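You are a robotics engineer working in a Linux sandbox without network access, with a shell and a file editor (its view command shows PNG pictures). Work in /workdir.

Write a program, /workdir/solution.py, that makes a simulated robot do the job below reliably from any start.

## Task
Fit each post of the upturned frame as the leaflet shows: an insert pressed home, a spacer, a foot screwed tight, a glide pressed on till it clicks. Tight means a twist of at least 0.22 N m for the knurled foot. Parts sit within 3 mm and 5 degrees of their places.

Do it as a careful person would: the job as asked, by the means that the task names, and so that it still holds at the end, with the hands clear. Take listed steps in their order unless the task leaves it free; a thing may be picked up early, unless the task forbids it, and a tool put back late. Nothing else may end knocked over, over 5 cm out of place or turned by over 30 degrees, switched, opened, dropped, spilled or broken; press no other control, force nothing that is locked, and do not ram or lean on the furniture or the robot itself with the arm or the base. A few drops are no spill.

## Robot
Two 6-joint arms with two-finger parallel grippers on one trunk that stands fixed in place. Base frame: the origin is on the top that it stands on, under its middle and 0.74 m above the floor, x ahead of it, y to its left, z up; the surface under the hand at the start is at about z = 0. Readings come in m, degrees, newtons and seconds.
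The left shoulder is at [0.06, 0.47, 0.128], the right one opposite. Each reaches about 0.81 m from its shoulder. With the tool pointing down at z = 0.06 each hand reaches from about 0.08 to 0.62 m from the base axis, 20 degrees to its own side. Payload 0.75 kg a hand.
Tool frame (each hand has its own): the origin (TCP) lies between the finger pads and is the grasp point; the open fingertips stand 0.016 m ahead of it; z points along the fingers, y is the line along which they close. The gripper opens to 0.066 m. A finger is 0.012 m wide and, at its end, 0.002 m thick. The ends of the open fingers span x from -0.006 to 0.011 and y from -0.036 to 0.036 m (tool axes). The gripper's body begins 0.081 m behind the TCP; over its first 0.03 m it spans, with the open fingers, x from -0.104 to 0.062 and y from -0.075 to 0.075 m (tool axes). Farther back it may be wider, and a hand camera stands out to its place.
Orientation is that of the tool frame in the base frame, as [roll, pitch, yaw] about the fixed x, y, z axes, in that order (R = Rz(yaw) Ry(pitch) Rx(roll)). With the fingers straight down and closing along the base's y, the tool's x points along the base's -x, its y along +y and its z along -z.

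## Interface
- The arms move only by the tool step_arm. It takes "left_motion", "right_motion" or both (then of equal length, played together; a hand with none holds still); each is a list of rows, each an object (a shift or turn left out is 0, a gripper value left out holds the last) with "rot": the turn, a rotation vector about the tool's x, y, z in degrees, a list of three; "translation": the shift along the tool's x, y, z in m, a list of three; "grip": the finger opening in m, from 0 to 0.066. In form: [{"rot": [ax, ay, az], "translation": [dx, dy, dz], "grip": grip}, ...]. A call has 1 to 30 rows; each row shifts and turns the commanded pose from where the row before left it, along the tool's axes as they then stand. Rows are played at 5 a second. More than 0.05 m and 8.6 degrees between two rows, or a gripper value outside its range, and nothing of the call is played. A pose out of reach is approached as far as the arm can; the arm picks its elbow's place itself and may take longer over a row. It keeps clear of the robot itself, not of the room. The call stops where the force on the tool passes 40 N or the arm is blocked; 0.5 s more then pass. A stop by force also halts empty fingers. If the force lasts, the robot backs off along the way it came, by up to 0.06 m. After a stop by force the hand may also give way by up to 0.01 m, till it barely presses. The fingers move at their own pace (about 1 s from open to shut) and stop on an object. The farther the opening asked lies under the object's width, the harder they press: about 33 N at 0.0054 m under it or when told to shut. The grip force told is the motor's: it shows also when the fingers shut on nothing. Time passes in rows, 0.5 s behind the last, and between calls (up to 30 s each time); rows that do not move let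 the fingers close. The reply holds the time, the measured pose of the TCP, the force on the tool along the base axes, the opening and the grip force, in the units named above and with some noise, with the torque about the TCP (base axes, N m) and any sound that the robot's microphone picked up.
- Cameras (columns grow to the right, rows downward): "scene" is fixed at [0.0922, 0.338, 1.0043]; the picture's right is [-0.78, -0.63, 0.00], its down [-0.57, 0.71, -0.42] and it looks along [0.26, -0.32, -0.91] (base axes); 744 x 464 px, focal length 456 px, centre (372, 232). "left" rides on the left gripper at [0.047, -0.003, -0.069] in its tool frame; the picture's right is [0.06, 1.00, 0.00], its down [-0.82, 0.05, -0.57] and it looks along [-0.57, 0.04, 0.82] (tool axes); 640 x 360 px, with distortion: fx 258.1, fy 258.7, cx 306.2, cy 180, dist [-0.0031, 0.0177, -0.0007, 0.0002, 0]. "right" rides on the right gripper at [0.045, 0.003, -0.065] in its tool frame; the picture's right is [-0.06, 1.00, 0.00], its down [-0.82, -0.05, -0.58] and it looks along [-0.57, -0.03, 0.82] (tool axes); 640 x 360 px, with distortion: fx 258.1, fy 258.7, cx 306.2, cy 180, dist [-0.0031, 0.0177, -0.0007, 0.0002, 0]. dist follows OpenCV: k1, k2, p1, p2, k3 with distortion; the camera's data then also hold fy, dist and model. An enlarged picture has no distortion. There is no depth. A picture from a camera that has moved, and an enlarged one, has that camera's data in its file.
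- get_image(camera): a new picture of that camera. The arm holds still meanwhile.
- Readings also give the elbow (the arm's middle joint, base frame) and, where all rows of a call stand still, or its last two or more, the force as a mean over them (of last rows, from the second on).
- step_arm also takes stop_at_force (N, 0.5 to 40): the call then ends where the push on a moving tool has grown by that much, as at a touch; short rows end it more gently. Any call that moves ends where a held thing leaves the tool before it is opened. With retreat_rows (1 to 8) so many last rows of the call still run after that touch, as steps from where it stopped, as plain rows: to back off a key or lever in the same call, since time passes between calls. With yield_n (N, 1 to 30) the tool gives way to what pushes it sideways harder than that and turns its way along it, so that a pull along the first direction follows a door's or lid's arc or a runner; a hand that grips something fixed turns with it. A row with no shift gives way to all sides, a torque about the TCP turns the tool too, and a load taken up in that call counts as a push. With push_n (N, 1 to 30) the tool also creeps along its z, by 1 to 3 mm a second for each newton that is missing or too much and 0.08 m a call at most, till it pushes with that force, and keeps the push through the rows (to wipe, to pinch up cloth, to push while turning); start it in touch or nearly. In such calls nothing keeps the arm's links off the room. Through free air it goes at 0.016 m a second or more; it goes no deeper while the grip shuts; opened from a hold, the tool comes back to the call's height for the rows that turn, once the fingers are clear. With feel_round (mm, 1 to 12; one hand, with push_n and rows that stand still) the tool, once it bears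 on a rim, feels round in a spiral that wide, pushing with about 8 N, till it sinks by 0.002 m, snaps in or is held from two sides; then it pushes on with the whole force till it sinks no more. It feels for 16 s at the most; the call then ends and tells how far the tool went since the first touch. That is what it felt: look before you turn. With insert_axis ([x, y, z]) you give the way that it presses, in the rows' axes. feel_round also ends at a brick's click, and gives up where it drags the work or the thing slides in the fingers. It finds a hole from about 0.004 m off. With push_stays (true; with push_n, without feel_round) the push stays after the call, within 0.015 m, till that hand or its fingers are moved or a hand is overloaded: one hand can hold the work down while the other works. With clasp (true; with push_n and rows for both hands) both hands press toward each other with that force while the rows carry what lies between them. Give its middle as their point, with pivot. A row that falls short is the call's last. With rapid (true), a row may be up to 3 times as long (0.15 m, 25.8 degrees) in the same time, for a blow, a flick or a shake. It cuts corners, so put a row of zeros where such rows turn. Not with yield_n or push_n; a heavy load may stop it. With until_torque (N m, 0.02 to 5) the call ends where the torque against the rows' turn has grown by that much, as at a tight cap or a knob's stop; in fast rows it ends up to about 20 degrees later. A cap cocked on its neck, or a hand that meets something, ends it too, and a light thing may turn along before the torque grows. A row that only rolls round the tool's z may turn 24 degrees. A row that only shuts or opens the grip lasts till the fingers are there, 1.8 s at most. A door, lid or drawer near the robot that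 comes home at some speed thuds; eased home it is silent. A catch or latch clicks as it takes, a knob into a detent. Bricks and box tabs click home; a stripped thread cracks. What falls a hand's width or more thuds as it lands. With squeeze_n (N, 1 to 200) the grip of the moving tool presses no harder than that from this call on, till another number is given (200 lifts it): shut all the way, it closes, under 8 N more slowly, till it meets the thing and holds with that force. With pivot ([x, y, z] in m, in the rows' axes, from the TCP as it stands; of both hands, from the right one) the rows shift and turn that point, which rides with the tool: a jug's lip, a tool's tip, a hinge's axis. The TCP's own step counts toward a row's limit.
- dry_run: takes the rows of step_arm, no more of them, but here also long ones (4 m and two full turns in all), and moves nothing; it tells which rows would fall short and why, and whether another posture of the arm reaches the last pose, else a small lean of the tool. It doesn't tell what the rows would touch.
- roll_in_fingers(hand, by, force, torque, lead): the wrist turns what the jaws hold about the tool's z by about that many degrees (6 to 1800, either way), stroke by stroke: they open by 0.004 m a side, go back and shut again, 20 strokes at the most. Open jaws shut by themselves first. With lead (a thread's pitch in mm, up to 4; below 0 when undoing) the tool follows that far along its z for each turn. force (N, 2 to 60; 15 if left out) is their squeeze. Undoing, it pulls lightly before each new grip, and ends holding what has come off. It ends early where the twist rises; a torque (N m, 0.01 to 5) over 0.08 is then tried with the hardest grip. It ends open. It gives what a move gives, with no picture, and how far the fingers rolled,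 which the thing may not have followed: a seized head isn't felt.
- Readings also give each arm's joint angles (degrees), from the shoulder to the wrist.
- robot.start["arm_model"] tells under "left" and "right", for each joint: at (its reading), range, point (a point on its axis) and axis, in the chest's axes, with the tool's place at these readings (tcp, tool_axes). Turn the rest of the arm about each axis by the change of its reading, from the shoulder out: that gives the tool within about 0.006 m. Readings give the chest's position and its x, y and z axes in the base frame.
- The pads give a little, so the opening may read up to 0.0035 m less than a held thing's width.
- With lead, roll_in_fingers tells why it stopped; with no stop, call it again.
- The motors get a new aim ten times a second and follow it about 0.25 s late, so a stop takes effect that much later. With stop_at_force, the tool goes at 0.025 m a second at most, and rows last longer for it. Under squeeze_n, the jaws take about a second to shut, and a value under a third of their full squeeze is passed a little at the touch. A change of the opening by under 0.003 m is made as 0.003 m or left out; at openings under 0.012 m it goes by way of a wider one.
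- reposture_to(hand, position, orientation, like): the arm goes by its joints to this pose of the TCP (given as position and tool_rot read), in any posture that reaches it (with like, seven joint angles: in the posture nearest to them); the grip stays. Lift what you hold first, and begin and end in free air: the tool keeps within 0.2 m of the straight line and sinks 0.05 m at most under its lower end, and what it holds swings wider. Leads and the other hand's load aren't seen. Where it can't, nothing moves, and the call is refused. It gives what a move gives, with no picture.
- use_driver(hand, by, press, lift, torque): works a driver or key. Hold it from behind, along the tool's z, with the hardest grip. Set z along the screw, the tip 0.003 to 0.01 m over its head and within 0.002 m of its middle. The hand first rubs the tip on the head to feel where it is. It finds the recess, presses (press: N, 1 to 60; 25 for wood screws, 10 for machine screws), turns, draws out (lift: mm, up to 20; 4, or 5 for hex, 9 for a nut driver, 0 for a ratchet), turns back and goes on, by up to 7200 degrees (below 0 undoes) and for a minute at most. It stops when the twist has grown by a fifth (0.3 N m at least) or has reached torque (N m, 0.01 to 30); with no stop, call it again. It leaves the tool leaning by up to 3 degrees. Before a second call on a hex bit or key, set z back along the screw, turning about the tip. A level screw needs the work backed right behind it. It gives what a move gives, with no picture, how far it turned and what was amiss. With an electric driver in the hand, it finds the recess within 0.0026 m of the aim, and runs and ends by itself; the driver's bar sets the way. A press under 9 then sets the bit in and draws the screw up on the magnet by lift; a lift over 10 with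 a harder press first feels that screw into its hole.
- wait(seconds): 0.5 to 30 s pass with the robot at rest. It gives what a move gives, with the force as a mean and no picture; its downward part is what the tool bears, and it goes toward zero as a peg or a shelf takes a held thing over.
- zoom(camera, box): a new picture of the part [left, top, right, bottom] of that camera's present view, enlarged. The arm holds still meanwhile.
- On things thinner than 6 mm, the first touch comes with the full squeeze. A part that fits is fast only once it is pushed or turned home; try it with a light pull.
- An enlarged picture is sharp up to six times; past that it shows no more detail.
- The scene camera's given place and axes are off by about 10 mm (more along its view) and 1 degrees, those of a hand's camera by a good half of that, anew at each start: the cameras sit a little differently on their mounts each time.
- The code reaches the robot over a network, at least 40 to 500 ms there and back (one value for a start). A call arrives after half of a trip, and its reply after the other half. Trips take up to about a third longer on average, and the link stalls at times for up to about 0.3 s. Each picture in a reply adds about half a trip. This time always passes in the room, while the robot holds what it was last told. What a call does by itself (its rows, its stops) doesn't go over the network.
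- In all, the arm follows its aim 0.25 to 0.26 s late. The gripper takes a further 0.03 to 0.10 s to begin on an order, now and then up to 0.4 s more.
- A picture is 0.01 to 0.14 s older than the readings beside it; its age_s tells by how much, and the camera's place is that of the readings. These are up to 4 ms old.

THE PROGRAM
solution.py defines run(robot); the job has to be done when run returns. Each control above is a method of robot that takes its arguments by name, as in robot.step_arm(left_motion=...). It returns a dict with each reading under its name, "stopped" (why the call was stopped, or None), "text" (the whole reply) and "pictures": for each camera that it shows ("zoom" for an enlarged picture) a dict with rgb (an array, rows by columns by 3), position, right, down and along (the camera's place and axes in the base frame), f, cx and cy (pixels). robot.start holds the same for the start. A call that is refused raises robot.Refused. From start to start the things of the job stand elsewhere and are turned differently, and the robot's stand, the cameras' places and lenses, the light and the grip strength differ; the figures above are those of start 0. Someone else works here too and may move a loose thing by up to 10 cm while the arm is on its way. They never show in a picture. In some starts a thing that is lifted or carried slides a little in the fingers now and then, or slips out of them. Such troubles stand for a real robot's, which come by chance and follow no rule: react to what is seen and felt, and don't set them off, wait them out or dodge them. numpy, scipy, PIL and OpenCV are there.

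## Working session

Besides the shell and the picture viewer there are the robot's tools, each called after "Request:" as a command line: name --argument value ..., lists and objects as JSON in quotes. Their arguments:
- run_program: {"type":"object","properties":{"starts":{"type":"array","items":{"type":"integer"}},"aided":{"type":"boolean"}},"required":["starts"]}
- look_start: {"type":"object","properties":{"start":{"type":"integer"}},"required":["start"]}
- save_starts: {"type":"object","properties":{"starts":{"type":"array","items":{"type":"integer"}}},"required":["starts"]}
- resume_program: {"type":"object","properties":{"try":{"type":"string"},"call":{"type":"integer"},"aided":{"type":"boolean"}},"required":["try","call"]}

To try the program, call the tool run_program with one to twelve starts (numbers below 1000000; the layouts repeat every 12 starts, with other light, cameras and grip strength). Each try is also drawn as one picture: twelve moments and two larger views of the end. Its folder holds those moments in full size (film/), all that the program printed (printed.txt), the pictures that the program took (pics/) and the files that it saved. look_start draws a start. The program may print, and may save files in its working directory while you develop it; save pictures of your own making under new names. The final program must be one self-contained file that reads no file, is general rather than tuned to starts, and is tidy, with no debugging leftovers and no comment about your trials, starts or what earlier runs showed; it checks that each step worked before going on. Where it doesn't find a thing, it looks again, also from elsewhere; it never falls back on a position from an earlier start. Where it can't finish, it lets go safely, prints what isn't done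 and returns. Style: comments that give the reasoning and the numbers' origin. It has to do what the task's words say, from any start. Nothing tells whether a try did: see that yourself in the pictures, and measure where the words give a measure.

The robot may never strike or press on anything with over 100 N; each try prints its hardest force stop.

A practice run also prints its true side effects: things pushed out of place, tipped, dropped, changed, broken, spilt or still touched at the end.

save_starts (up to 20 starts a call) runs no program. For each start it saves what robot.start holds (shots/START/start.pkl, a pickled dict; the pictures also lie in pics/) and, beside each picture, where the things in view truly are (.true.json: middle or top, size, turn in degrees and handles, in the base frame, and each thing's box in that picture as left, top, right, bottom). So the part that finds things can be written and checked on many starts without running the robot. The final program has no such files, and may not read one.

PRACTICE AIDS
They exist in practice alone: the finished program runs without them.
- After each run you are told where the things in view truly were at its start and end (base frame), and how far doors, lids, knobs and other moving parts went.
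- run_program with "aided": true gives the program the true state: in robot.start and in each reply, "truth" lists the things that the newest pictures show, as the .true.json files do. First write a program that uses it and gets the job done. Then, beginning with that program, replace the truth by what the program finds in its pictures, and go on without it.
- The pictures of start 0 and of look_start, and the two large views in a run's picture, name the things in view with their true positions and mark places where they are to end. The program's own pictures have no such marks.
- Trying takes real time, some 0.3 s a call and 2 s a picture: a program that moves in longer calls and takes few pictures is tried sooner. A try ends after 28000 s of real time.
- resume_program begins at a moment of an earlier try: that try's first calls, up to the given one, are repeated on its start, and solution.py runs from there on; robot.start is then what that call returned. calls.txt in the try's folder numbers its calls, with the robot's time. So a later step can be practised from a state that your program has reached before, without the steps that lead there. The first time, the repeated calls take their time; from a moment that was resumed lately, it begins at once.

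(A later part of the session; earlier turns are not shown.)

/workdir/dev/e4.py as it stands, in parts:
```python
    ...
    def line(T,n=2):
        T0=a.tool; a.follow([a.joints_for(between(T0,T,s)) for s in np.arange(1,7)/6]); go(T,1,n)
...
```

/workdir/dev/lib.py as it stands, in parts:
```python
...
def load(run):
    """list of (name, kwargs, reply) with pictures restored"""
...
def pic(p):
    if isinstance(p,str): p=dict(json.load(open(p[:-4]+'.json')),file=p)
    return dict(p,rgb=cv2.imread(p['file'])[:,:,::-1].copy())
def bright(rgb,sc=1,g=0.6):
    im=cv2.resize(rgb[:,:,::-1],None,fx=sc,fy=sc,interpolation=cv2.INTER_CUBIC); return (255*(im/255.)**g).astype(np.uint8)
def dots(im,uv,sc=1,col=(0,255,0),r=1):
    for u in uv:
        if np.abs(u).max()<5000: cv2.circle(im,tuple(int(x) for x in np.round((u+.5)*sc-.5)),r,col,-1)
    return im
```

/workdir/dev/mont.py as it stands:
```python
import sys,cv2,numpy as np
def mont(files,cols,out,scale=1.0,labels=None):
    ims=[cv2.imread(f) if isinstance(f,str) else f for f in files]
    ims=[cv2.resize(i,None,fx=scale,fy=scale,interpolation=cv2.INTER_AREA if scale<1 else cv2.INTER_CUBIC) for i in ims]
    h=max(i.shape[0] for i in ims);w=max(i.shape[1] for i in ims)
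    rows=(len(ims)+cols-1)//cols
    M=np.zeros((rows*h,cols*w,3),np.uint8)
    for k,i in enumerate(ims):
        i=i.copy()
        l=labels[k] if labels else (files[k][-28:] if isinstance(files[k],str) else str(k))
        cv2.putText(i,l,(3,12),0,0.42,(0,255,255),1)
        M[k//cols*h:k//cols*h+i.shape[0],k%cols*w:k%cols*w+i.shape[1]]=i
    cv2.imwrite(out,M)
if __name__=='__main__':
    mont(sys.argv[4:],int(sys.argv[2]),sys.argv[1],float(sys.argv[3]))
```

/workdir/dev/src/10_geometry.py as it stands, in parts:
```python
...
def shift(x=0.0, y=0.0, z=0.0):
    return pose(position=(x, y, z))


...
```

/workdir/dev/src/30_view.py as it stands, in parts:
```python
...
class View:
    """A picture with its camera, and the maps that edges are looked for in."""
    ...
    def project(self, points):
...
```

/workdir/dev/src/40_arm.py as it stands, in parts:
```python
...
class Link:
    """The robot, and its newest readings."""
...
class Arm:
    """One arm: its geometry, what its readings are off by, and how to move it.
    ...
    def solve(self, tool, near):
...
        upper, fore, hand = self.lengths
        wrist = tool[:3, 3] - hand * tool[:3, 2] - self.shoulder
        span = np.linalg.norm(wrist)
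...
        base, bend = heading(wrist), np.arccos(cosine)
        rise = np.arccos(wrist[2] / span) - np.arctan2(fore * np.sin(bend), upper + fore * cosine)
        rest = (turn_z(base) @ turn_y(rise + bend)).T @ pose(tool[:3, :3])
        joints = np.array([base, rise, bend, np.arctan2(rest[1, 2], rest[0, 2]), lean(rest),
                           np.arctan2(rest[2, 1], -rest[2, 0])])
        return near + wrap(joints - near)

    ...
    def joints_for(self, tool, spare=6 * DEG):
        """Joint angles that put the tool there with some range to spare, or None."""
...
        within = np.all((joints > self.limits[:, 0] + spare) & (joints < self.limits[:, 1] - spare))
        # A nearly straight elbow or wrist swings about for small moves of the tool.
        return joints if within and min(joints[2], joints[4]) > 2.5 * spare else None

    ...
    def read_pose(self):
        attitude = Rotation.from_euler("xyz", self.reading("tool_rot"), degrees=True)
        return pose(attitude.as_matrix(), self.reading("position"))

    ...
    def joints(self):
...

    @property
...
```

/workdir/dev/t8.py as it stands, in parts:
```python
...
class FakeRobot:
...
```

```bash
cd /workdir/dev && cat src/10_geometry.py src/20_shapes.py
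```

```text
import itertools

import cv2
import numpy as np
from scipy.optimize import least_squares
from scipy.spatial.transform import Rotation

MM = 0.001
DEG = np.pi / 180
UP = np.array([0.0, 0.0, 1.0])


class Trouble(Exception):
    """A step did not work out; the text says what was seen or felt."""


# ---------------------------------------------------------------------------
# Poses (4 x 4 matrices)
# ---------------------------------------------------------------------------

def pose(rotation=np.eye(3), position=(0, 0, 0)):
    matrix = np.eye(4)
    matrix[:3, :3], matrix[:3, 3] = rotation, position
    return matrix


def shift(x=0.0, y=0.0, z=0.0):
    return pose(position=(x, y, z))


def turn_x(angle):
    c, s = np.cos(angle), np.sin(angle)
    return np.array([[1, 0, 0, 0], [0, c, -s, 0], [0, s, c, 0], [0, 0, 0, 1.0]])


def turn_y(angle):
    c, s = np.cos(angle), np.sin(angle)
    return np.array([[c, 0, s, 0], [0, 1, 0, 0], [-s, 0, c, 0], [0, 0, 0, 1.0]])


def turn_z(angle):
    c, s = np.cos(angle), np.sin(angle)
    return np.array([[c, -s, 0, 0], [s, c, 0, 0], [0, 0, 1, 0], [0, 0, 0, 1.0]])


def inverse(matrix):
    return pose(matrix[:3, :3].T, -matrix[:3, 3] @ matrix[:3, :3])


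def from_vector(vector):
    """The pose for six numbers: a shift and a rotation vector."""
    return pose(cv2.Rodrigues(np.array(vector[3:], float))[0], vector[:3])


def to_vector(matrix):
    return np.r_[matrix[:3, 3], Rotation.from_matrix(matrix[:3, :3]).as_rotvec()]


def between(first, second, share):
    return first @ from_vector(share * to_vector(inverse(first) @ second))


def place(matrix, points):
    return np.asarray(points) @ matrix[:3, :3].T + matrix[:3, 3]


def unit(vectors):
    return vectors / np.maximum(np.linalg.norm(vectors, axis=-1, keepdims=True), 1e-12)


def wrap(angle, period=2 * np.pi):
    return (angle + period / 2) % period - period / 2


def heading(vector):
    return np.arctan2(vector[1], vector[0])


def lean(matrix):
    """The angle between a pose's z axis and the vertical."""
    return np.arccos(np.clip(matrix[2, 2], -1, 1))


def distance(first, second):
    return np.linalg.norm(first[:3, 3] - second[:3, 3])


def tool_attitude(azimuth, tilt=0.0):
    """Fingers down and closing across the azimuth, then tilted to point along it."""
    return turn_z(azimuth) @ turn_y(np.pi - tilt)


# ---------------------------------------------------------------------------
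# Shapes
# ---------------------------------------------------------------------------

class Prism:
    """A rounded rectangle (a disc, if all rounding) drawn out along its own z; sizes in mm."""

    def __init__(self, half_x, half_y, radius, bottom, top, at=np.eye(4), rims=True):
        self.core = np.array([half_x - radius, half_y - radius]) * MM
        self.radius, self.ends = radius * MM, (bottom * MM, top * MM)
        self.at, self.rims = at, rims
        # For ray casting it is the inside of 24 side planes and two end planes.
        around = np.arange(24) * np.pi / 12
        sides = np.c_[np.cos(around), np.sin(around), np.zeros(24)]
        reach = np.abs(sides[:, :2]) @ self.core + self.radius * np.cos(np.pi / 24)
        self.normals = np.vstack([sides, UP, -UP]) @ at[:3, :3].T
        self.offsets = np.r_[reach, self.ends[1], -self.ends[0]] + self.normals @ at[:3, 3]

    def entry(self, eye, rays):
        """How many ray lengths from the eye each ray enters; infinite where it misses."""
        slope = rays @ self.normals.T
        cross = (self.offsets - self.normals @ eye) / np.where(slope == 0, 1e-12, slope)
        first = np.where(slope < 0, cross, -np.inf).max(axis=1)
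        last = np.where(slope >= 0, cross, np.inf).min(axis=1)
        return np.where((first < last) & (last > 0), first, np.inf)

    def gap(self, points):
        """The distance of points from the surface, negative inside."""
        local = place(inverse(self.at), points)
        side = np.abs(local[..., :2]) - self.core
        side = (np.linalg.norm(np.maximum(side, 0), axis=-1)
                + np.minimum(side.max(axis=-1), 0) - self.radius)
        end = np.maximum(self.ends[0] - local[..., 2], local[..., 2] - self.ends[1])
        return (np.hypot(np.maximum(side, 0), np.maximum(end, 0))
                + np.minimum(np.maximum(side, end), 0))

    def section(self, step):
        """Points round the cross-section and their outward normals."""
        points, normals = [], []
        on_arc = max(2, int(np.ceil(self.radius * np.pi / 2 / step)))
        for quarter, signs in enumerate([(1, 1), (-1, 1), (-1, -1), (1, -1)]):
            angles = (quarter + (np.arange(on_arc) + 0.5) / on_arc) * np.pi / 2
            normals.append(np.c_[np.cos(angles), np.sin(angles)])
            points.append(self.core * signs + self.radius * normals[-1])
            normal, along = turn_z((quarter + 1) * np.pi / 2)[:2, :2].T
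            length = 2 * self.core[quarter % 2]
            count = int(round(length / step))
            normals.append(np.tile(normal, (count, 1)))
            points.append(self.core * signs + self.radius * normal
                          + np.outer((np.arange(count) + 0.5) / max(count, 1) * length, along))
        return np.vstack(points), np.vstack(normals)

    def ring(self, height, step):
        """The cross-section at a height: points, tangents and outward directions."""
        points, normals = self.section(step)
        outward = np.c_[normals, np.zeros(len(points))]
        return np.c_[points, np.full(len(points), height)], np.cross(UP, outward), outward

    def outline(self, eye, step):
        """Where the surface turns away from the eye: points, tangents, outward directions."""
        eye = place(inverse(self.at), eye)
        pieces = []
        for height, sign in zip(self.ends, (-1, 1)) if self.rims else ():
            points, tangents, outward = self.ring(height, step)
            side_seen = ((eye - points) * outward).sum(axis=1) > 0
            keep = side_seen != ((eye[2] - height) * sign > 0)
            pieces.append((points[keep], tangents[keep], outward[keep] + sign * UP))
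        around = (np.arange(360) + 0.5) * DEG
        normals = np.c_[np.cos(around), np.sin(around)]
        points = np.sign(normals) * self.core + self.radius * normals
        seen = ((eye[:2] - points) * normals).sum(axis=1) > 0
        heights = np.arange(self.ends[0] + step / 2, self.ends[1], step)
        ones = np.ones((len(heights), 1))
        for i in np.flatnonzero(seen != np.roll(seen, -1)):
            i = i if seen[i] else (i + 1) % 360
            pieces.append((np.c_[ones * points[i], heights], ones * UP,
                           ones * np.r_[normals[i], 0]))
        pieces.append((np.zeros((0, 3)),) * 3)
        points, tangents, outward = (np.vstack(part) for part in zip(*pieces))
        return place(self.at, points), tangents @ self.at[:3, :3].T, outward @ self.at[:3, :3].T


def disc(radius, bottom, top):
    return Prism(radius, radius, radius, bottom, top)


def square(half, radius, bottom, top, at=np.eye(4)):
    return Prism(half, half, radius, bottom, top, at)


class Shape:
    """Solid prisms, and the edges by which a picture shows where they are.

    Marks are further rings that show on it: (prism, height in mm, side it is seen from, how many
    mm it may lie under the surface).
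    """

    def __init__(self, name, solids, marks=(), dark=False):
        self.name, self.solids, self.marks, self.dark = name, solids, marks, dark

    def entry(self, eye, rays):
        return np.min([solid.entry(eye, rays) for solid in self.solids], axis=0)

    def gap(self, points):
        return np.min([solid.gap(points) for solid in self.solids], axis=0)

    def edges(self, eye, step, pixel):
        """Edge points, tangents, normals of their planes of sight, and which are silhouette."""
        pieces = [solid.outline(eye, step) for solid in self.solids]
        on_outline = sum(len(piece[0]) for piece in pieces)
        sunk = [np.full(on_outline, np.nan)]
        for prism, height, side, depth in self.marks:
            points, tangents, outward = prism.ring(height * MM, step)
            points = place(prism.at, points)
            # At a grazing angle a ring cannot be told from its neighbours.
            facing = unit(eye - points)[:, 2] * side > 0.35
            pieces.append((points[facing], tangents[facing], outward[facing]))
            sunk.append(np.full(facing.sum(), depth * MM))
        points, tangents, outward = (np.vstack(part) for part in zip(*pieces))
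        sunk = np.concatenate(sunk)
        rays = points - eye
        ranges = np.linalg.norm(rays, axis=1)
        normals = unit(np.cross(rays, tangents))
        normals *= np.sign((normals * outward).sum(axis=1))[:, None]
        aside = normals * ranges[:, None] * pixel
        free = np.isinf(self.entry(eye, rays + aside)) & np.isinf(self.entry(eye, rays + 4 * aside))
        silhouette = np.isnan(sunk)
        keep = free & silhouette
        if self.marks:
            open_to_view = (1 - self.entry(eye, rays)) * ranges < 0.5 * MM + 2 * sunk
            keep |= open_to_view & ~free
        return points[keep], tangents[keep], normals[keep], silhouette[keep]


POST_TOP = 120 * MM
POST_PLACES = [shift(x * MM, y * MM) for x, y in [(125, 75), (-125, 75), (-125, -75), (125, -75)]]


def frame_shape():
    solids = [square(19, 4, 0, 120, at) for at in POST_PLACES]
    for half_width, half_height, height in [(12.5, 15, 15.3), (9.8, 10.8, 80)]:
        for side in (1, -1):
            for half_length, aside, azimuth in [(104, 75, 0), (54, 125, np.pi / 2)]:
                at = turn_z(azimuth) @ shift(0, side * aside * MM, height * MM) @ turn_y(np.pi / 2)
                solids.append(Prism(half_height, half_width, 6, -half_length, half_length, at,
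                                    rims=False))
    return Shape("frame", solids, dark=True)


FRAME = frame_shape()

INSERT = Shape("insert", [square(19, 4, 20, 28.6), square(16.5, 2, 0, 20)],
               marks=[(disc(8.5, 0, 0), 26, 1, 3)], dark=True)
SPACER = Shape("spacer", [disc(13, 0, 12)],
               marks=[(disc(5.7, 0, 0), 12, 1, 0), (disc(5.7, 0, 0), 0, -1, 0)])
FOOT = Shape("foot", [disc(5, 0, 22), disc(21, 22, 34), disc(15, 34, 40)],
             marks=[(disc(15, 0, 0), 40, 1, 0), (disc(20.5, 0, 0), 34, 1, 0)])
GLIDE = Shape("glide", [disc(19.5, 0, 12)])
```

```bash
cd /workdir/dev && cat src/30_view.py src/40_arm.py
```

```text
# ---------------------------------------------------------------------------
# Pictures
# ---------------------------------------------------------------------------

def camera_pose(picture):
    axes = np.array([picture["right"], picture["down"], picture["along"]]).T
    return pose(Rotation.from_matrix(axes).as_matrix(), picture["position"])


def sample(image, pixels):
    """The image's values at pixel positions of any array shape."""
    flat = np.clip(pixels, -1e4, 1e4).astype(np.float32).reshape(-1, 2)
    # cv2.remap wants a map of moderate width and height.
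    padded = np.resize(flat, (len(flat) // 256 + 1, 256, 2))
    values = cv2.remap(image, padded, None, cv2.INTER_LINEAR, borderMode=cv2.BORDER_REPLICATE)
    values = values.reshape(-1, *image.shape[2:])[:len(flat)]
    return values.reshape(pixels.shape[:-1] + image.shape[2:])


class View:
    """A picture with its camera, and the maps that edges are looked for in."""

    def __init__(self, picture):
        self.rgb = np.asarray(picture["rgb"])
        self.pose = camera_pose(picture)
        self.focal = np.array([picture["f"], picture.get("fy", picture["f"])], float)
        # The given centre counts from the picture's corner, arrays from the first pixel's middle.
        self.centre = np.array([picture["cx"], picture["cy"]]) - 0.5
        self.distortion = np.array(picture.get("dist", np.zeros(5)), float)
        self.size = np.array(self.rgb.shape[1::-1])
        self.joints = None
        self.hidden = np.zeros(self.rgb.shape[:2], np.float32)
        self.smooth = cv2.GaussianBlur(self.rgb.astype(np.float32), (0, 0), 0.7)
        red, green, blue = np.moveaxis(self.smooth, 2, 0)
        # Brightness, redness and yellowness. Steps in them are later divided by the brightness
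        # around, so that shade and exposure matter little; colour counts more, since a shadow's
        # edge has none.
        self.channels = np.dstack([(red + green + blue) / 3, red - green, (red + green) / 2 - blue])
        self.fields = {}

    @property
    def eye(self):
        return self.pose[:3, 3]

    def project(self, points):
        points = place(inverse(self.pose), points)
        flat = points[..., :2] / np.maximum(points[..., 2:], 1e-3)
        x, y = flat[..., 0], flat[..., 1]
        k1, k2, p1, p2, k3 = self.distortion
        r2 = np.minimum(x * x + y * y, 4.0)
        radial = 1 + r2 * (k1 + r2 * (k2 + r2 * k3))
        bent = np.stack([x * radial + 2 * p1 * x * y + p2 * (r2 + 2 * x * x),
                         y * radial + 2 * p2 * x * y + p1 * (r2 + 2 * y * y)], axis=-1)
        return bent * self.focal + self.centre

    def rays(self, pixels):
        flat = ((np.asarray(pixels, float) - self.centre) / self.focal).reshape(-1, 1, 2)
        flat = cv2.undistortPoints(flat, np.eye(3), self.distortion)[:, 0]
        return np.c_[flat, np.ones(len(flat))] @ self.pose[:3, :3].T

    def on_level(self, pixels, height):
        """Where the pixels' rays meet a level plane."""
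        rays = self.rays(pixels)
        return self.eye + rays * (height - self.eye[2]) / np.minimum(rays[:, 2:], -1e-3)

    def shows(self, points, blockers=()):
        """Which points lie in the picture, behind neither the fingers nor a blocker."""
        pixels = self.project(points)
        seen = np.all((pixels > 2) & (pixels < self.size - 3), axis=-1)
        seen &= sample(self.hidden, pixels) < 0.5
        for thing in blockers:
            back = inverse(thing.pose)
            eye = place(back, self.eye)
            seen[seen] = thing.shape.entry(eye, place(back, points[seen]) - eye) > 1
        return seen

    def edge_field(self, blur):
        """Per pixel the direction across the edge there, as a doubled angle of length up to 1."""
        if blur not in self.fields:
            level = cv2.GaussianBlur(self.channels[..., 0], (0, 0), 1.5)[..., None] + DARK_LEVEL
            dx = cv2.Sobel(self.channels, cv2.CV_32F, 1, 0, scale=0.25) / level
            dy = cv2.Sobel(self.channels, cv2.CV_32F, 0, 1, scale=0.25) / level
            field = np.dstack([(dx * dx - dy * dy).sum(axis=2), (2 * dx * dy).sum(axis=2)])
            field /= (dx * dx + dy * dy).sum(axis=2)[..., None] + (2 * FAINT_EDGE) ** 2
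            field[cv2.dilate(self.hidden, np.ones((3, 3))) > 0] = 0
            self.fields[blur] = cv2.GaussianBlur(field, (0, 0), blur)
        return self.fields[blur]


DARK_LEVEL = 25     # grey levels; keeps the grain in black areas from counting as edges
FAINT_EDGE = 0.07   # the smallest relative step over two pixels that stands out from the grain


class Thing:
    """A shape at a pose."""

    def __init__(self, shape, at):
        self.shape, self.pose = shape, at

    def gap(self, points):
        return self.shape.gap(place(inverse(self.pose), points))


class Edges:
    """The edges that a thing should show in a view, as short pieces."""

    def __init__(self, view, thing, blockers=(), spacing=3.0):
        eye = place(inverse(thing.pose), view.eye)
        pixel = 1 / view.focal[0]
        step = np.clip(spacing * pixel * np.linalg.norm(eye), 0.8 * MM, 4 * MM)
        points, tangents, normals, silhouette = thing.shape.edges(eye, step, pixel)
        self.total = len(points)
        points = place(thing.pose, points)
        seen = view.shows(points, blockers)
        self.view, self.points = view, points[seen]
        self.normals = normals[seen] @ thing.pose[:3, :3].T
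        self.rising = silhouette[seen] & thing.shape.dark
        self.pixels = view.project(self.points)
        tiny = 0.1 * MM
        along = unit(view.project(self.points + tiny * tangents[seen] @ thing.pose[:3, :3].T) - self.pixels)
        across = along[:, ::-1] * [1, -1]
        gain = ((view.project(self.points + tiny * self.normals) - self.pixels) * across).sum(axis=1)
        self.across, self.gain = across * np.sign(gain)[:, None], np.abs(gain) / tiny

    def slopes(self, about):
        """Pixels that each piece moves outward per shift and turn in the axes of a pose."""
        local, normals = place(inverse(about), self.points), self.normals @ about[:3, :3]
        return np.c_[normals, np.cross(local, normals)] * self.gain[:, None]

    def offsets(self, window):
        """How far outward the picture's edge lies from each piece, and how strong it is."""
        steps = np.arange(-window - 1.5, window + 1.6, 0.5)
        profile = sample(self.view.channels,
                         self.pixels[:, None] + steps[:, None] * self.across[:, None])
        change = profile[:, 4:] - profile[:, :-4]
        strength = np.linalg.norm(change, axis=2)
        # A black thing is darker than whatever lies behind it.
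        strength[self.rising] = np.maximum(change[self.rising, :, 0], 0)
        steps = steps[2:-2]
        level = (profile[:, 4:, 0] + profile[:, :-4, 0]) / 2 + DARK_LEVEL
        before, here, after = strength[:, :-2], strength[:, 1:-1], strength[:, 2:]
        peaks = np.where((here >= before) & (here > after), here / level[:, 1:-1], 0)
        rows = np.arange(len(peaks))
        best = np.argmax(np.sqrt(peaks) * np.exp(-0.5 * (steps[1:-1] / window) ** 2), axis=1)
        before, here, after = before[rows, best], here[rows, best], after[rows, best]
        vertex = 0.25 * (before - after) / np.minimum(before - 2 * here + after, -1e-6)
        return steps[best + 1] + np.clip(vertex, -0.25, 0.25), peaks[rows, best]

    def agreement(self, moves, blur):
        """For each move (a pose applied in the base frame): how well the picture bears it out."""
        moved = np.einsum("hij,nj->hni", moves[:, :3, :3], self.points) + moves[:, None, :3, 3]
        x, y = self.across.T
        field = sample(self.view.edge_field(blur), self.view.project(moved))
        return (field * np.c_[x * x - y * y, 2 * x * y]).sum(axis=(1, 2))


class Fit:
    """A thing's pose refined on the edges in some views.

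    `spread` tells how far it may lie from where it was thought to be, as standard deviations of
    shift and turn in the axes of the pose `about`. `quality` is the share of its visible edges
    that the pictures show within a pixel, `seen` the share of its edges that is in view.
    """

    def __init__(self, views, thing, spread, about=None, blockers=(), windows=(4, 2.5, 1.5, 1.5),
                 start=None):
        about = thing.pose if about is None else about
        rest = inverse(about) @ thing.pose
        prior = np.diag(1 / np.maximum(spread, 1e-6) ** 2)
        self.shape, self.pose = thing.shape, thing.pose if start is None else start
        for window in windows:
            edges = [Edges(view, self, blockers) for view in views]
            moved = self.pose @ inverse(rest)
            slopes = np.vstack([each.slopes(moved) for each in edges])
            offsets, strengths = np.hstack([each.offsets(window) for each in edges])
            so_far, step = to_vector(inverse(about) @ moved), np.zeros(6)
            # Neighbouring pieces err alike, so each counts as a measurement good to 1 pixel.
            for scale in window * np.array([1, 0.6, 0.35, 0.25, 0.25]):
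                misses = offsets - slopes @ step
                weights = (strengths > FAINT_EDGE) / (1 + (misses / scale) ** 2)
                self.information = slopes.T @ (slopes * weights[:, None])
                step = np.linalg.solve(self.information + prior,
                                       slopes.T @ (weights * offsets) - prior @ so_far)
            self.pose = moved @ from_vector(step) @ rest
        self.count = len(offsets)
        self.support = ((strengths > FAINT_EDGE) & (np.abs(offsets - slopes @ step) < 1)).sum()
        self.quality = self.support / max(self.count, 1)
        self.seen = self.count / max(sum(each.total for each in edges), 1)

    def gap(self, points):
        return self.shape.gap(place(inverse(self.pose), points))


# ---------------------------------------------------------------------------
# Arms
# ---------------------------------------------------------------------------

OPEN = 0.066


class Link:
    """The robot, and its newest readings."""

    def __init__(self, robot):
        self.robot, self.readings = robot, robot.start

    def call(self, name, **arguments):
        try:
            reply = getattr(self.robot, name)(**arguments)
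        except self.robot.Refused as refusal:
            raise Trouble(f"{name} was refused: {refusal}") from None
        if "left_position" in reply:
            self.readings = reply
        return reply


class Arm:
    """One arm: its geometry, what its readings are off by, and how to move it.

    Joint vectors hold: turn of the base, lean of the upper arm, bend of the elbow, roll of the
    forearm, bend of the wrist, roll of the tool. They are always as the motors read them; poses
    are always the true ones unless named "read".
    """

    def __init__(self, link, side):
        self.link, self.side = link, side
        start = link.robot.start
        model = start["arm_model"][side]
        points = np.array(model["point"])
        self.shoulder = points[1] + start["chest position"]
        self.lengths = np.linalg.norm(np.diff([*points[[1, 3, 5]], model["tcp"]], axis=0), axis=1)
        # Six joint offsets, the shift of the arm's base, and shift and turn of the camera.
        self.errors = np.zeros(15)
        self.aim = self.solve(self.read_pose(), np.zeros(6))
        ranges = np.array(model["range"])[[0, 1, 3, 4, 5, 6]] * DEG
        pitching = np.array([0, 1, 1, 0, 1, 0])
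        zero = (self.aim - np.array(model["at"])[[0, 1, 3, 4, 5, 6]] * DEG) * pitching
        self.limits = ranges + zero[:, None]
        self.mount = inverse(self.read_pose()) @ camera_pose(start["pictures"][side])
        self.sag = np.zeros(6)

    def links(self, joints):
        """Elbow, wrist and tool pose for joint angles."""
        base, upper, bend, roll, wrist_bend, tool_roll = joints
        elbow = shift(*self.shoulder) @ turn_z(base) @ turn_y(upper) @ shift(z=self.lengths[0])
        wrist = elbow @ turn_y(bend) @ shift(z=self.lengths[1])
        tool = wrist @ turn_z(roll) @ turn_y(wrist_bend) @ turn_z(tool_roll) @ shift(z=self.lengths[2])
        return elbow[:3, 3], wrist[:3, 3], tool

    def solve(self, tool, near):
        """Joint angles for a tool pose (elbow up), or None beyond the arm's length."""
        upper, fore, hand = self.lengths
        wrist = tool[:3, 3] - hand * tool[:3, 2] - self.shoulder
        span = np.linalg.norm(wrist)
        cosine = (span ** 2 - upper ** 2 - fore ** 2) / (2 * upper * fore)
        if abs(cosine) > 1:
            return None
        base, bend = heading(wrist), np.arccos(cosine)
        rise = np.arccos(wrist[2] / span) - np.arctan2(fore * np.sin(bend), upper + fore * cosine)
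        rest = (turn_z(base) @ turn_y(rise + bend)).T @ pose(tool[:3, :3])
        joints = np.array([base, rise, bend, np.arctan2(rest[1, 2], rest[0, 2]), lean(rest),
                           np.arctan2(rest[2, 1], -rest[2, 0])])
        return near + wrap(joints - near)

    def tool_at(self, joints, errors=None):
        errors = self.errors if errors is None else errors
        return shift(*errors[6:9]) @ self.links(joints + errors[:6])[2]

    def camera_at(self, joints, errors=None):
        errors = self.errors if errors is None else errors
        return self.tool_at(joints, errors) @ self.mount @ from_vector(errors[9:])

    def joints_for(self, tool, spare=6 * DEG):
        """Joint angles that put the tool there with some range to spare, or None."""
        joints = self.solve(shift(*-self.errors[6:9]) @ tool, np.zeros(6))
        if joints is None:
            return None
        joints -= self.errors[:6]
        within = np.all((joints > self.limits[:, 0] + spare) & (joints < self.limits[:, 1] - spare))
        # A nearly straight elbow or wrist swings about for small moves of the tool.
        return joints if within and min(joints[2], joints[4]) > 2.5 * spare else None

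    def reading(self, name):
        return self.link.readings[f"{self.side}_{name}"]

    def read_pose(self):
        attitude = Rotation.from_euler("xyz", self.reading("tool_rot"), degrees=True)
        return pose(attitude.as_matrix(), self.reading("position"))

    @property
    def joints(self):
        joints = self.solve(self.read_pose(), self.aim)
        return self.aim - self.sag if joints is None else joints

    @property
    def tool(self):
        return self.tool_at(self.joints)

    def rows_through(self, path, pace=1.0):
        """Rows that take the aim through joint vectors, at most 30 mm and 6 degrees each."""
        rows, joints = [], self.aim
        last = self.links(joints)[2]
        for goal in path:
            fine = [self.links(joints + (goal - joints) * share)[2] for share in np.linspace(0, 1, 5)]
            steps = np.array([to_vector(inverse(a) @ b) for a, b in zip(fine, fine[1:])])
            count = 4 * max(np.linalg.norm(steps[:, :3], axis=1).max() / (30 * MM),
                            np.linalg.norm(steps[:, 3:], axis=1).max() / (6 * DEG)) / pace
            count = max(1, int(np.ceil(count)))
            for share in np.arange(1, count + 1) / count:
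                following = self.links(joints + (goal - joints) * share)[2]
                step = to_vector(inverse(last) @ following)
                rows.append({"translation": step[:3].tolist(), "rot": (step[3:] / DEG).tolist()})
                last = following
            joints = goal
        self.aim = joints
        return rows

    def play(self, rows, **options):
        for first in range(0, len(rows), 30):
            reply = self.link.call("step_arm", **{f"{self.side}_motion": rows[first:first + 30]},
                                   **options)
            if reply["stopped"]:
                self.rebase()
                break
        return reply

    def rebase(self):
        """After a stop or a felt move the robot aims at about where the tool has got to."""
        self.aim = self.joints + self.sag

    def follow(self, path, pace=1.0, **options):
        return self.play(self.rows_through([joints + self.sag for joints in path], pace), **options)

    def grip(self, opening, **options):
        return self.play([{"grip": float(opening)}], **options)

    def look(self, box=None):
        """A picture from the hand's camera, enlarged to the box if there is one."""
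        if box is None:
            picture = self.link.call("get_image", camera=self.side)["pictures"][self.side]
        else:
            picture = self.link.call("zoom", camera=self.side, box=box)["pictures"]["zoom"]
        view = View(picture)
        view.joints = self.solve(view.pose @ inverse(self.mount), self.aim)
        view.pose = self.camera_at(view.joints)
        return view
```

```bash
cd /workdir/dev && cat build.py rec.py lib.py t8.py e4.py
```

```text
import sys,glob
src=''.join(open(f).read() for f in sorted(glob.glob('/workdir/dev/src/*.py')))
if len(sys.argv)>1: src+=open('/workdir/dev/rec.py').read()+''.join(open(f).read() for f in sys.argv[1:])
open('/workdir/solution.py','w').write(src); compile(src,'solution.py','exec')

# ======================= DEV ONLY =======================
import pickle, time, sys, traceback, os
np.set_printoptions(precision=4,suppress=True,linewidth=170)
_out=None
def P(*a):
    global _out
    if _out is None: _out=open('out.txt','w')
    print(*a,file=_out,flush=True)
class Rec:
    def __init__(s,robot):
        s._r=robot; s.start=robot.start; s.Refused=robot.Refused; s.n=0; s.truth=robot.start.get('truth'); s.f=open('rec.pkl','wb'); s._put('start',{},robot.start); s.t0=time.time()
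    def _put(s,name,kw,r):
        rec=dict(r); rec['pictures']={c:{a:b for a,b in p.items() if a!='rgb'} for c,p in r.get('pictures',{}).items()}
        pickle.dump((name,kw,rec),s.f); s.f.flush()
    def __getattr__(s,name):
        def f(**kw):
            s.n+=1
            try: r=getattr(s._r,name)(**kw)
            except s.Refused as e:
                s._put(name,kw,{'refused':str(e)}); raise
            if r.get('truth'): s.truth=r['truth']
            s._put(name,kw,r); return r
        return f
import glob as _g, json
for _f in sorted(_g.glob('/workdir/dev/src/*.py')): exec(compile(open(_f).read(),_f,'exec'))
import pickle, glob
np.set_printoptions(precision=4,suppress=True,linewidth=170)
from mont import mont
def load(run):
    """list of (name, kwargs, reply) with pictures restored"""
    run=glob.glob(f'/workdir/runs/{run}')[0]; L=[]
    with open(run+'/rec.pkl','rb') as f:
        while True:
            try: L.append(pickle.load(f))
            except EOFError: break
    fs=sorted([f for f in glob.glob(run+'/pics/*.png') if not f.split('/')[-1].startswith('000_')],key=lambda f:int(f.split('/')[-1].split('_')[0])); j=0
    for i,(n,k,r) in enumerate(L):
        for c,p in r.get('pictures',{}).items():
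            if i==0: p['file']=f'{run}/pics/000_{c}.png'
            else: p['file']=fs[j]; j+=1
    return L
def pic(p):
    if isinstance(p,str): p=dict(json.load(open(p[:-4]+'.json')),file=p)
    return dict(p,rgb=cv2.imread(p['file'])[:,:,::-1].copy())
def bright(rgb,sc=1,g=0.6):
    im=cv2.resize(rgb[:,:,::-1],None,fx=sc,fy=sc,interpolation=cv2.INTER_CUBIC); return (255*(im/255.)**g).astype(np.uint8)
def dots(im,uv,sc=1,col=(0,255,0),r=1):
    for u in uv:
        if np.abs(u).max()<5000: cv2.circle(im,tuple(int(x) for x in np.round((u+.5)*sc-.5)),r,col,-1)
    return im
from lib import *
class FakeRobot:
    def __init__(s,L): s.start=dict(L[0][2]); s.start['pictures']={c:pic(p) for c,p in s.start['pictures'].items()}
L=load('006*'); link=Link(FakeRobot(L)); a=Arm(link,'left')
a.errors[:9]=np.r_[np.array([-0.8,0.1,-0.1,2.2,0.7,-2.0])*DEG,0.0027,-0.0015,0]
ct=np.array([-4.2,6.9,0.5])*MM; cr=np.array([0.1,-0.1,-0.3])*DEG; M=a.mount[:3,:3]; a.errors[9:]=np.r_[M.T@ct,M.T@cr]
def mk(p):
    v=View(pic(p)); v.joints=a.solve(v.pose@inverse(a.mount),np.zeros(6)); v.pose=a.camera_at(v.joints); return v
Z=[mk(r['pictures']['zoom']) for n,k,r in L if n=='zoom']
N=[mk(r['pictures']['left']) for n,k,r in L if n=='get_image' and r['pictures']['left']['file']][:12]
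def show(v,th,sc=3,rad=110,c=None):
    e=Edges(v,th,spacing=5); im=dots(bright(v.rgb,sc,0.7),e.pixels,sc); c=(e.pixels.mean(0)*sc).astype(int); r=rad*sc
    im=cv2.copyMakeBorder(im,r,r,r,r,0); return im[c[1]:c[1]+2*r,c[0]:c[0]+2*r]
if __name__=='__main__':
    ims=[]; sp=np.array([5e-3,5e-3,1e-5,1e-5,1e-5,0.1])
    lying=shift(0.13,0.104,0.015)
    for sh,T,vs in ((INSERT,shift(.395,.471)@turn_z(-5*DEG),[0,1]),(SPACER,shift(.233,.424),[3,4]),(FOOT,shift(.139,.156),[6]),(GLIDE,shift(.48,.071),[9])):
        f=Fit([Z[i] for i in vs],Thing(sh,T),sp,windows=(12,8,4,2,2)); print(sh.name,f.quality,to_vector(inverse(T)@f.pose)*1000)
        ims.append(show(Z[vs[-1]],f,2,100))
    f=Fit([Z[6]],Thing(FOOT,shift(.14,.017)),sp,windows=(12,8,4,2,2)); ims.append(show(Z[6],f,4,50)); print(f.quality,f.pose[:3,3])
    best=None
    for az in range(0,360,15):
        c=Z[7].on_level([[335,205]],0.019)[0]
        T=shift(*c)@turn_z(az*DEG)@turn_y(60*DEG)@shift(z=-0.028)
        f=Fit([Z[7]],Thing(FOOT,T),np.array([.01,.01,.003,.3,.3,.3]),about=shift(*c),windows=(12,12,8,8,4,2,2))
        if best is None or f.quality>best.quality: best=f
    print(best.quality,lean(best.pose)/DEG,best.pose[:3,3]); ims.append(show(Z[7],best,2,100))
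    mont(ims,3,'a.png',1.3)
def run(robot):
    robot=Rec(robot); link=Link(robot); a=Arm(link,'left'); b=Arm(link,'right')
    # start 6, offsets from the offline fit
    a.errors[:9]=np.r_[np.array([-0.8,0.1,-0.1,2.2,0.7,-2.0])*DEG,0.0027,-0.0015,0]
    ct=np.array([-4.2,6.9,0.5])*MM; cr=np.array([0.1,-0.1,-0.3])*DEG; M=a.mount[:3,:3]; a.errors[9:]=np.r_[M.T@ct,M.T@cr]
    def go(T,pace=1,n=0):
        q=a.joints_for(T); a.follow([q],pace)
        for i in range(n):
            a.sag+=0.8*(q-a.joints); a.follow([q])
        P(robot.n,'go',to_vector(inverse(T)@a.tool)*[1e3,1e3,1e3,57,57,57])
    def line(T,n=2):
        T0=a.tool; a.follow([a.joints_for(between(T0,T,s)) for s in np.arange(1,7)/6]); go(T,1,n)
    th={t['name']+str(t['centre'][:2]):t for t in robot.truth}
    items=[('insert',(0.395,0.471),-5,0.029-0.008,0.038),('spacer',(0.233,0.424),0,0.0045,0.026),('foot',(0.139,0.156),-80,0.018,0.042),('glide',(0.48,0.071),-90,0.003,0.039)]
    for name,xy,az,ztip,w in items:
        R=tool_attitude(az*DEG,(10 if name=='glide' else 0)*DEG); G=shift(*xy,ztip+0.016)@R
        hi=shift(*xy,0.22)@(R if name!='glide' else tool_attitude(-45*DEG,25*DEG))
        go(hi); line(shift(z=0.05)@G); a.look(); a.look([170,20,450,280])
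        line(G,3); a.look(); a.look([170,20,450,280])
        r=a.grip(0,squeeze_n=20); P(name,a.reading('grip_width'),a.reading('finger_force'))
        line(shift(z=0.04)@G,0); a.look(); a.look([170,20,450,280]); P([t for t in robot.truth if t['centre'][2]>0.035 and 'frame' not in t['name']])
        line(shift(z=0.001)@G,2); a.grip(OPEN); line(shift(z=0.06)@G,0); line(hi,0)
    for o in (0.05,0.04,0.03,0.02,0.0):
        a.grip(o); a.look()
```

```bash
cd /workdir/dev && python - <<'E'
import re
p='src/40_arm.py'; s=open(p).read()
s=s.replace('''        """Joint angles for a tool pose (elbow up), or None beyond the arm's length."""''','''        """Joint angles for a tool pose (elbow up); beyond the arm's length the elbow is straight."""''')
s=s.replace('''        cosine = (span ** 2 - upper ** 2 - fore ** 2) / (2 * upper * fore)
        if abs(cosine) > 1:
            return None
''','''        cosine = np.clip((span ** 2 - upper ** 2 - fore ** 2) / (2 * upper * fore), -1, 1)
''')
s=s.replace('''        joints = self.solve(shift(*-self.errors[6:9]) @ tool, np.zeros(6))
        if joints is None:
            return None
        joints -= self.errors[:6]
''','''        joints = self.solve(shift(*-self.errors[6:9]) @ tool, np.zeros(6)) - self.errors[:6]
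''')
s=s.replace('''        joints = self.solve(self.read_pose(), self.aim)
        return self.aim - self.sag if joints is None else joints
''','''        return self.solve(self.read_pose(), self.aim)
''')
open(p,'w').write(s)
E
time python t8.py
```

```text
insert 0.5240384615384616 [-0.369  -0.4143  0.0025 -0.     -0.      1.0546]
spacer 0.75 [-0.5303  0.1072 -0.0005 -0.     -0.     18.779 ]
foot 0.0641025641025641 [-3.7278 -0.1442  0.      0.      0.      0.    ]
glide 0.49019607843137253 [-0.9108 -0.6719 -0.0017  0.      0.     -3.3641]
0.5575221238938053 [0.1399 0.014  0.    ]
0.46473029045643155 54.705044125616006 [ 0.1472  0.1499 -0.0019]
real	0m4.601s
user	0m2.740s
sys	0m0.741s
```

View /workdir/dev/a.png

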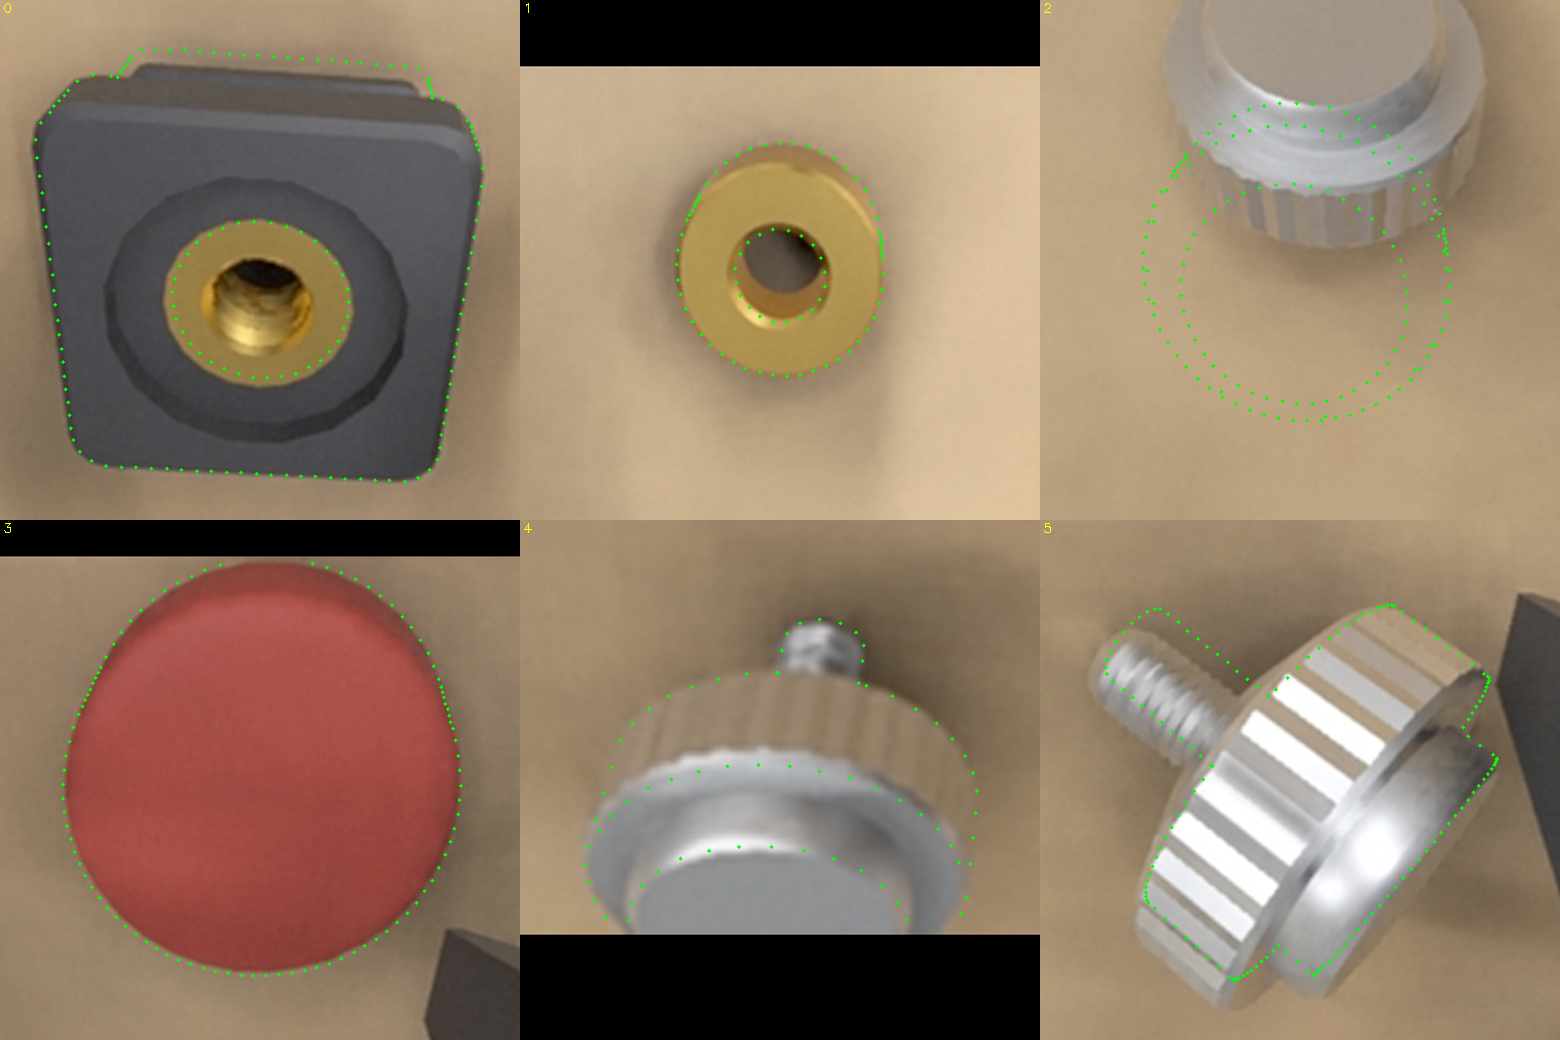

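```bash
cd /workdir/dev && ls ../runs/007_start3/pics ../runs/006_start6/pics | tr '\n' ' '; python mont.py a.png 4 0.6 $(for i in 0 1 2 3 4 5 6 7 8 9 10 11; do echo ../shots/$i/pics/000_scene.png; done) 2>&1 | tail -1; ls ../shots/0 ../shots/0/pics
```

```text
../runs/006_start6/pics: 000_left.json 000_left.png 000_right.json 000_right.png 000_scene.json 000_scene.png 007_left.json 007_left.png 008_zoom.json 008_zoom.png 015_left.json 015_left.png 016_zoom.json 016_zoom.png 021_left.json 021_left.png 022_zoom.json 022_zoom.png 040_left.json 040_left.png 042_zoom.json 042_zoom.png 049_left.json 049_left.png 050_zoom.json 050_zoom.png 055_left.json 055_left.png 056_zoom.json 056_zoom.png 075_left.json 075_left.png 076_zoom.json 076_zoom.png 083_left.json 083_left.png 084_zoom.json 084_zoom.png 089_left.json 089_left.png 090_zoom.json 090_zoom.png 109_left.json 109_left.png 110_zoom.json 110_zoom.png 117_left.json 117_left.png 118_zoom.json 118_zoom.png 123_left.json 123_left.png 124_zoom.json 124_zoom.png 137_left.json 137_left.png  ../runs/007_start3/pics: 000_left.json 000_left.png 000_right.json 000_right.png 000_scene.json 000_scene.png 006_zoom.json 006_zoom.png 011_zoom.json 011_zoom.png 017_zoom.json 017_zoom.png 022_zoom.json 022_zoom.png 028_zoom.json 028_zoom.png 033_zoom.json 033_zoom.png 038_zoom.json 038_zoom.png 043_left.json 043_left.png 047_left.json 047_left.png 050_left.json 050_left.png 054_left.json 054_left.png 057_left.json 057_left.png 061_left.json 061_left.png 064_left.json 064_left.png ../shots/0:
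pics
start.pkl

../shots/0/pics:
000_left.json
000_left.png
000_left.true.json
000_right.json
000_right.png
000_right.true.json
000_scene.json
000_scene.png
000_scene.true.json
```

View /workdir/dev/a.png

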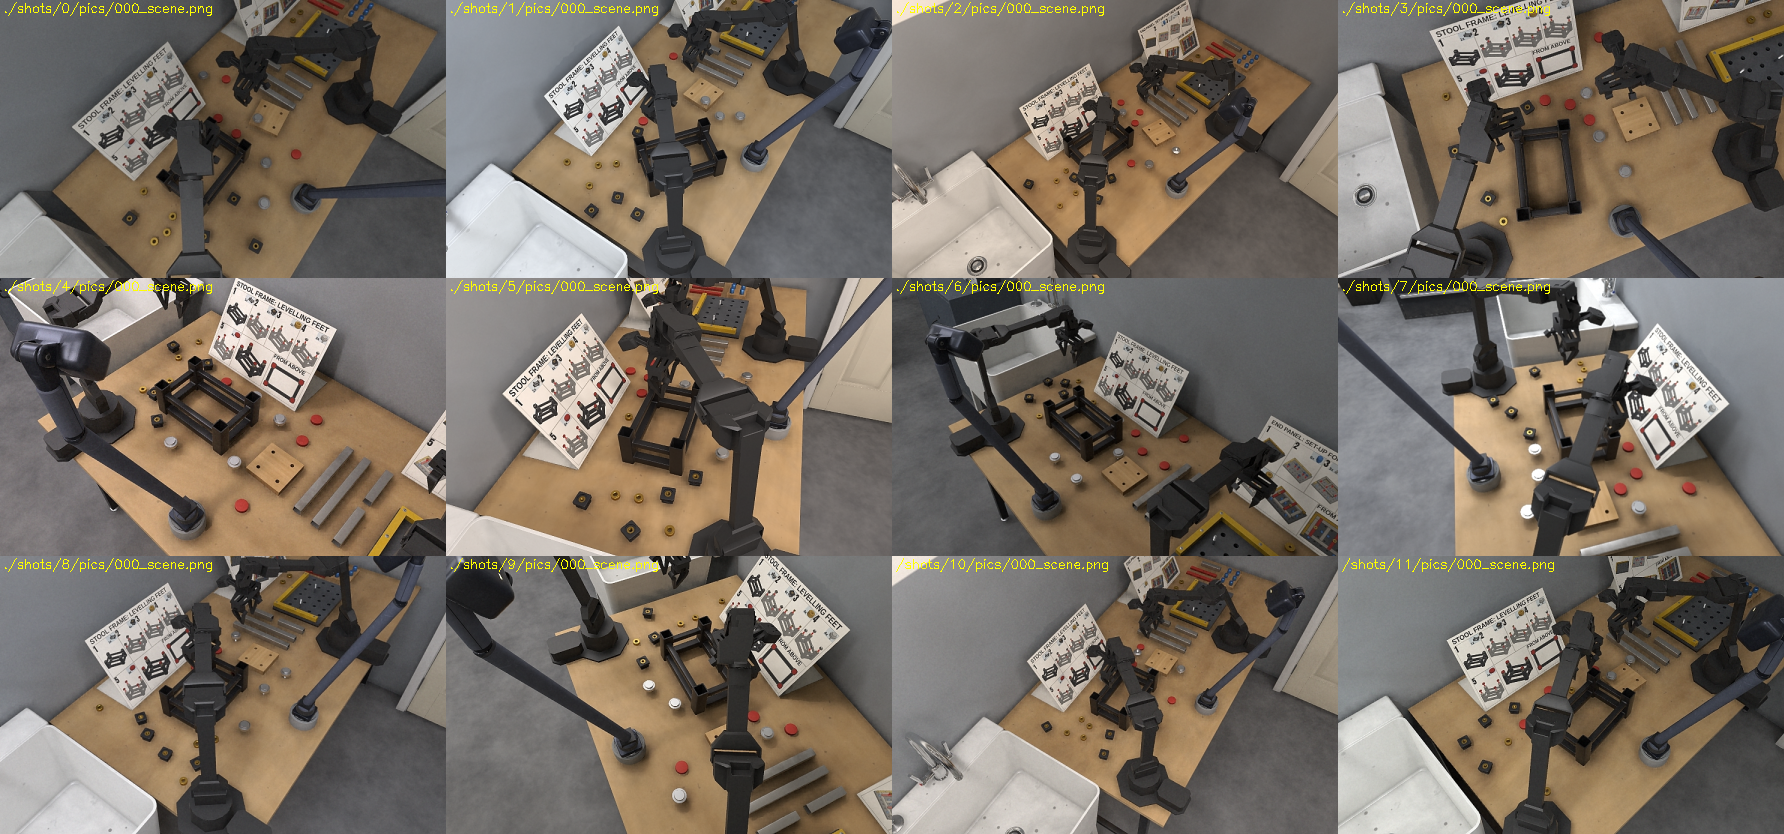

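```bash
cd /workdir/dev && cat > t9.py <<'E'
from t8 import *
L7=load('007*'); link=Link(FakeRobot(L7)); b=Arm(link,'left')
ims=[]; w=None
for n,k,r in L7:
    if 'left_grip_width' in r: w=r['left_grip_width']
    if n=='get_image' and 'left' in r['pictures']:
        v=View(pic(r['pictures']['left'])); print(w)
        im=bright(v.rgb,2,0.5)
        for x in range(0,640,40): cv2.line(im,(2*x,0),(2*x,8),(0,255,255)); cv2.putText(im,str(x),(2*x,22),0,0.45,(0,255,255))
        for y in range(0,360,40): cv2.line(im,(0,2*y),(8,2*y),(0,255,255)); cv2.putText(im,str(y),(10,2*y+5),0,0.45,(0,255,255))
        v.pose=b.mount
        dots(im,v.project(np.array([[x,s*w/2,z] for s in (1,-1) for x,z in [(0,0),(9e-3,16e-3),(-3e-3,16e-3),(.03,-.045)]])),2,r=3)
        ims.append(im)
mont([ims[0],ims[2],ims[4],ims[6]],2,'a.png',0.7)
E
python t9.py | tr '\n' ' '
```

```text
0.0659 0.055 0.042 0.036 0.0251 0.012 0.0 
```

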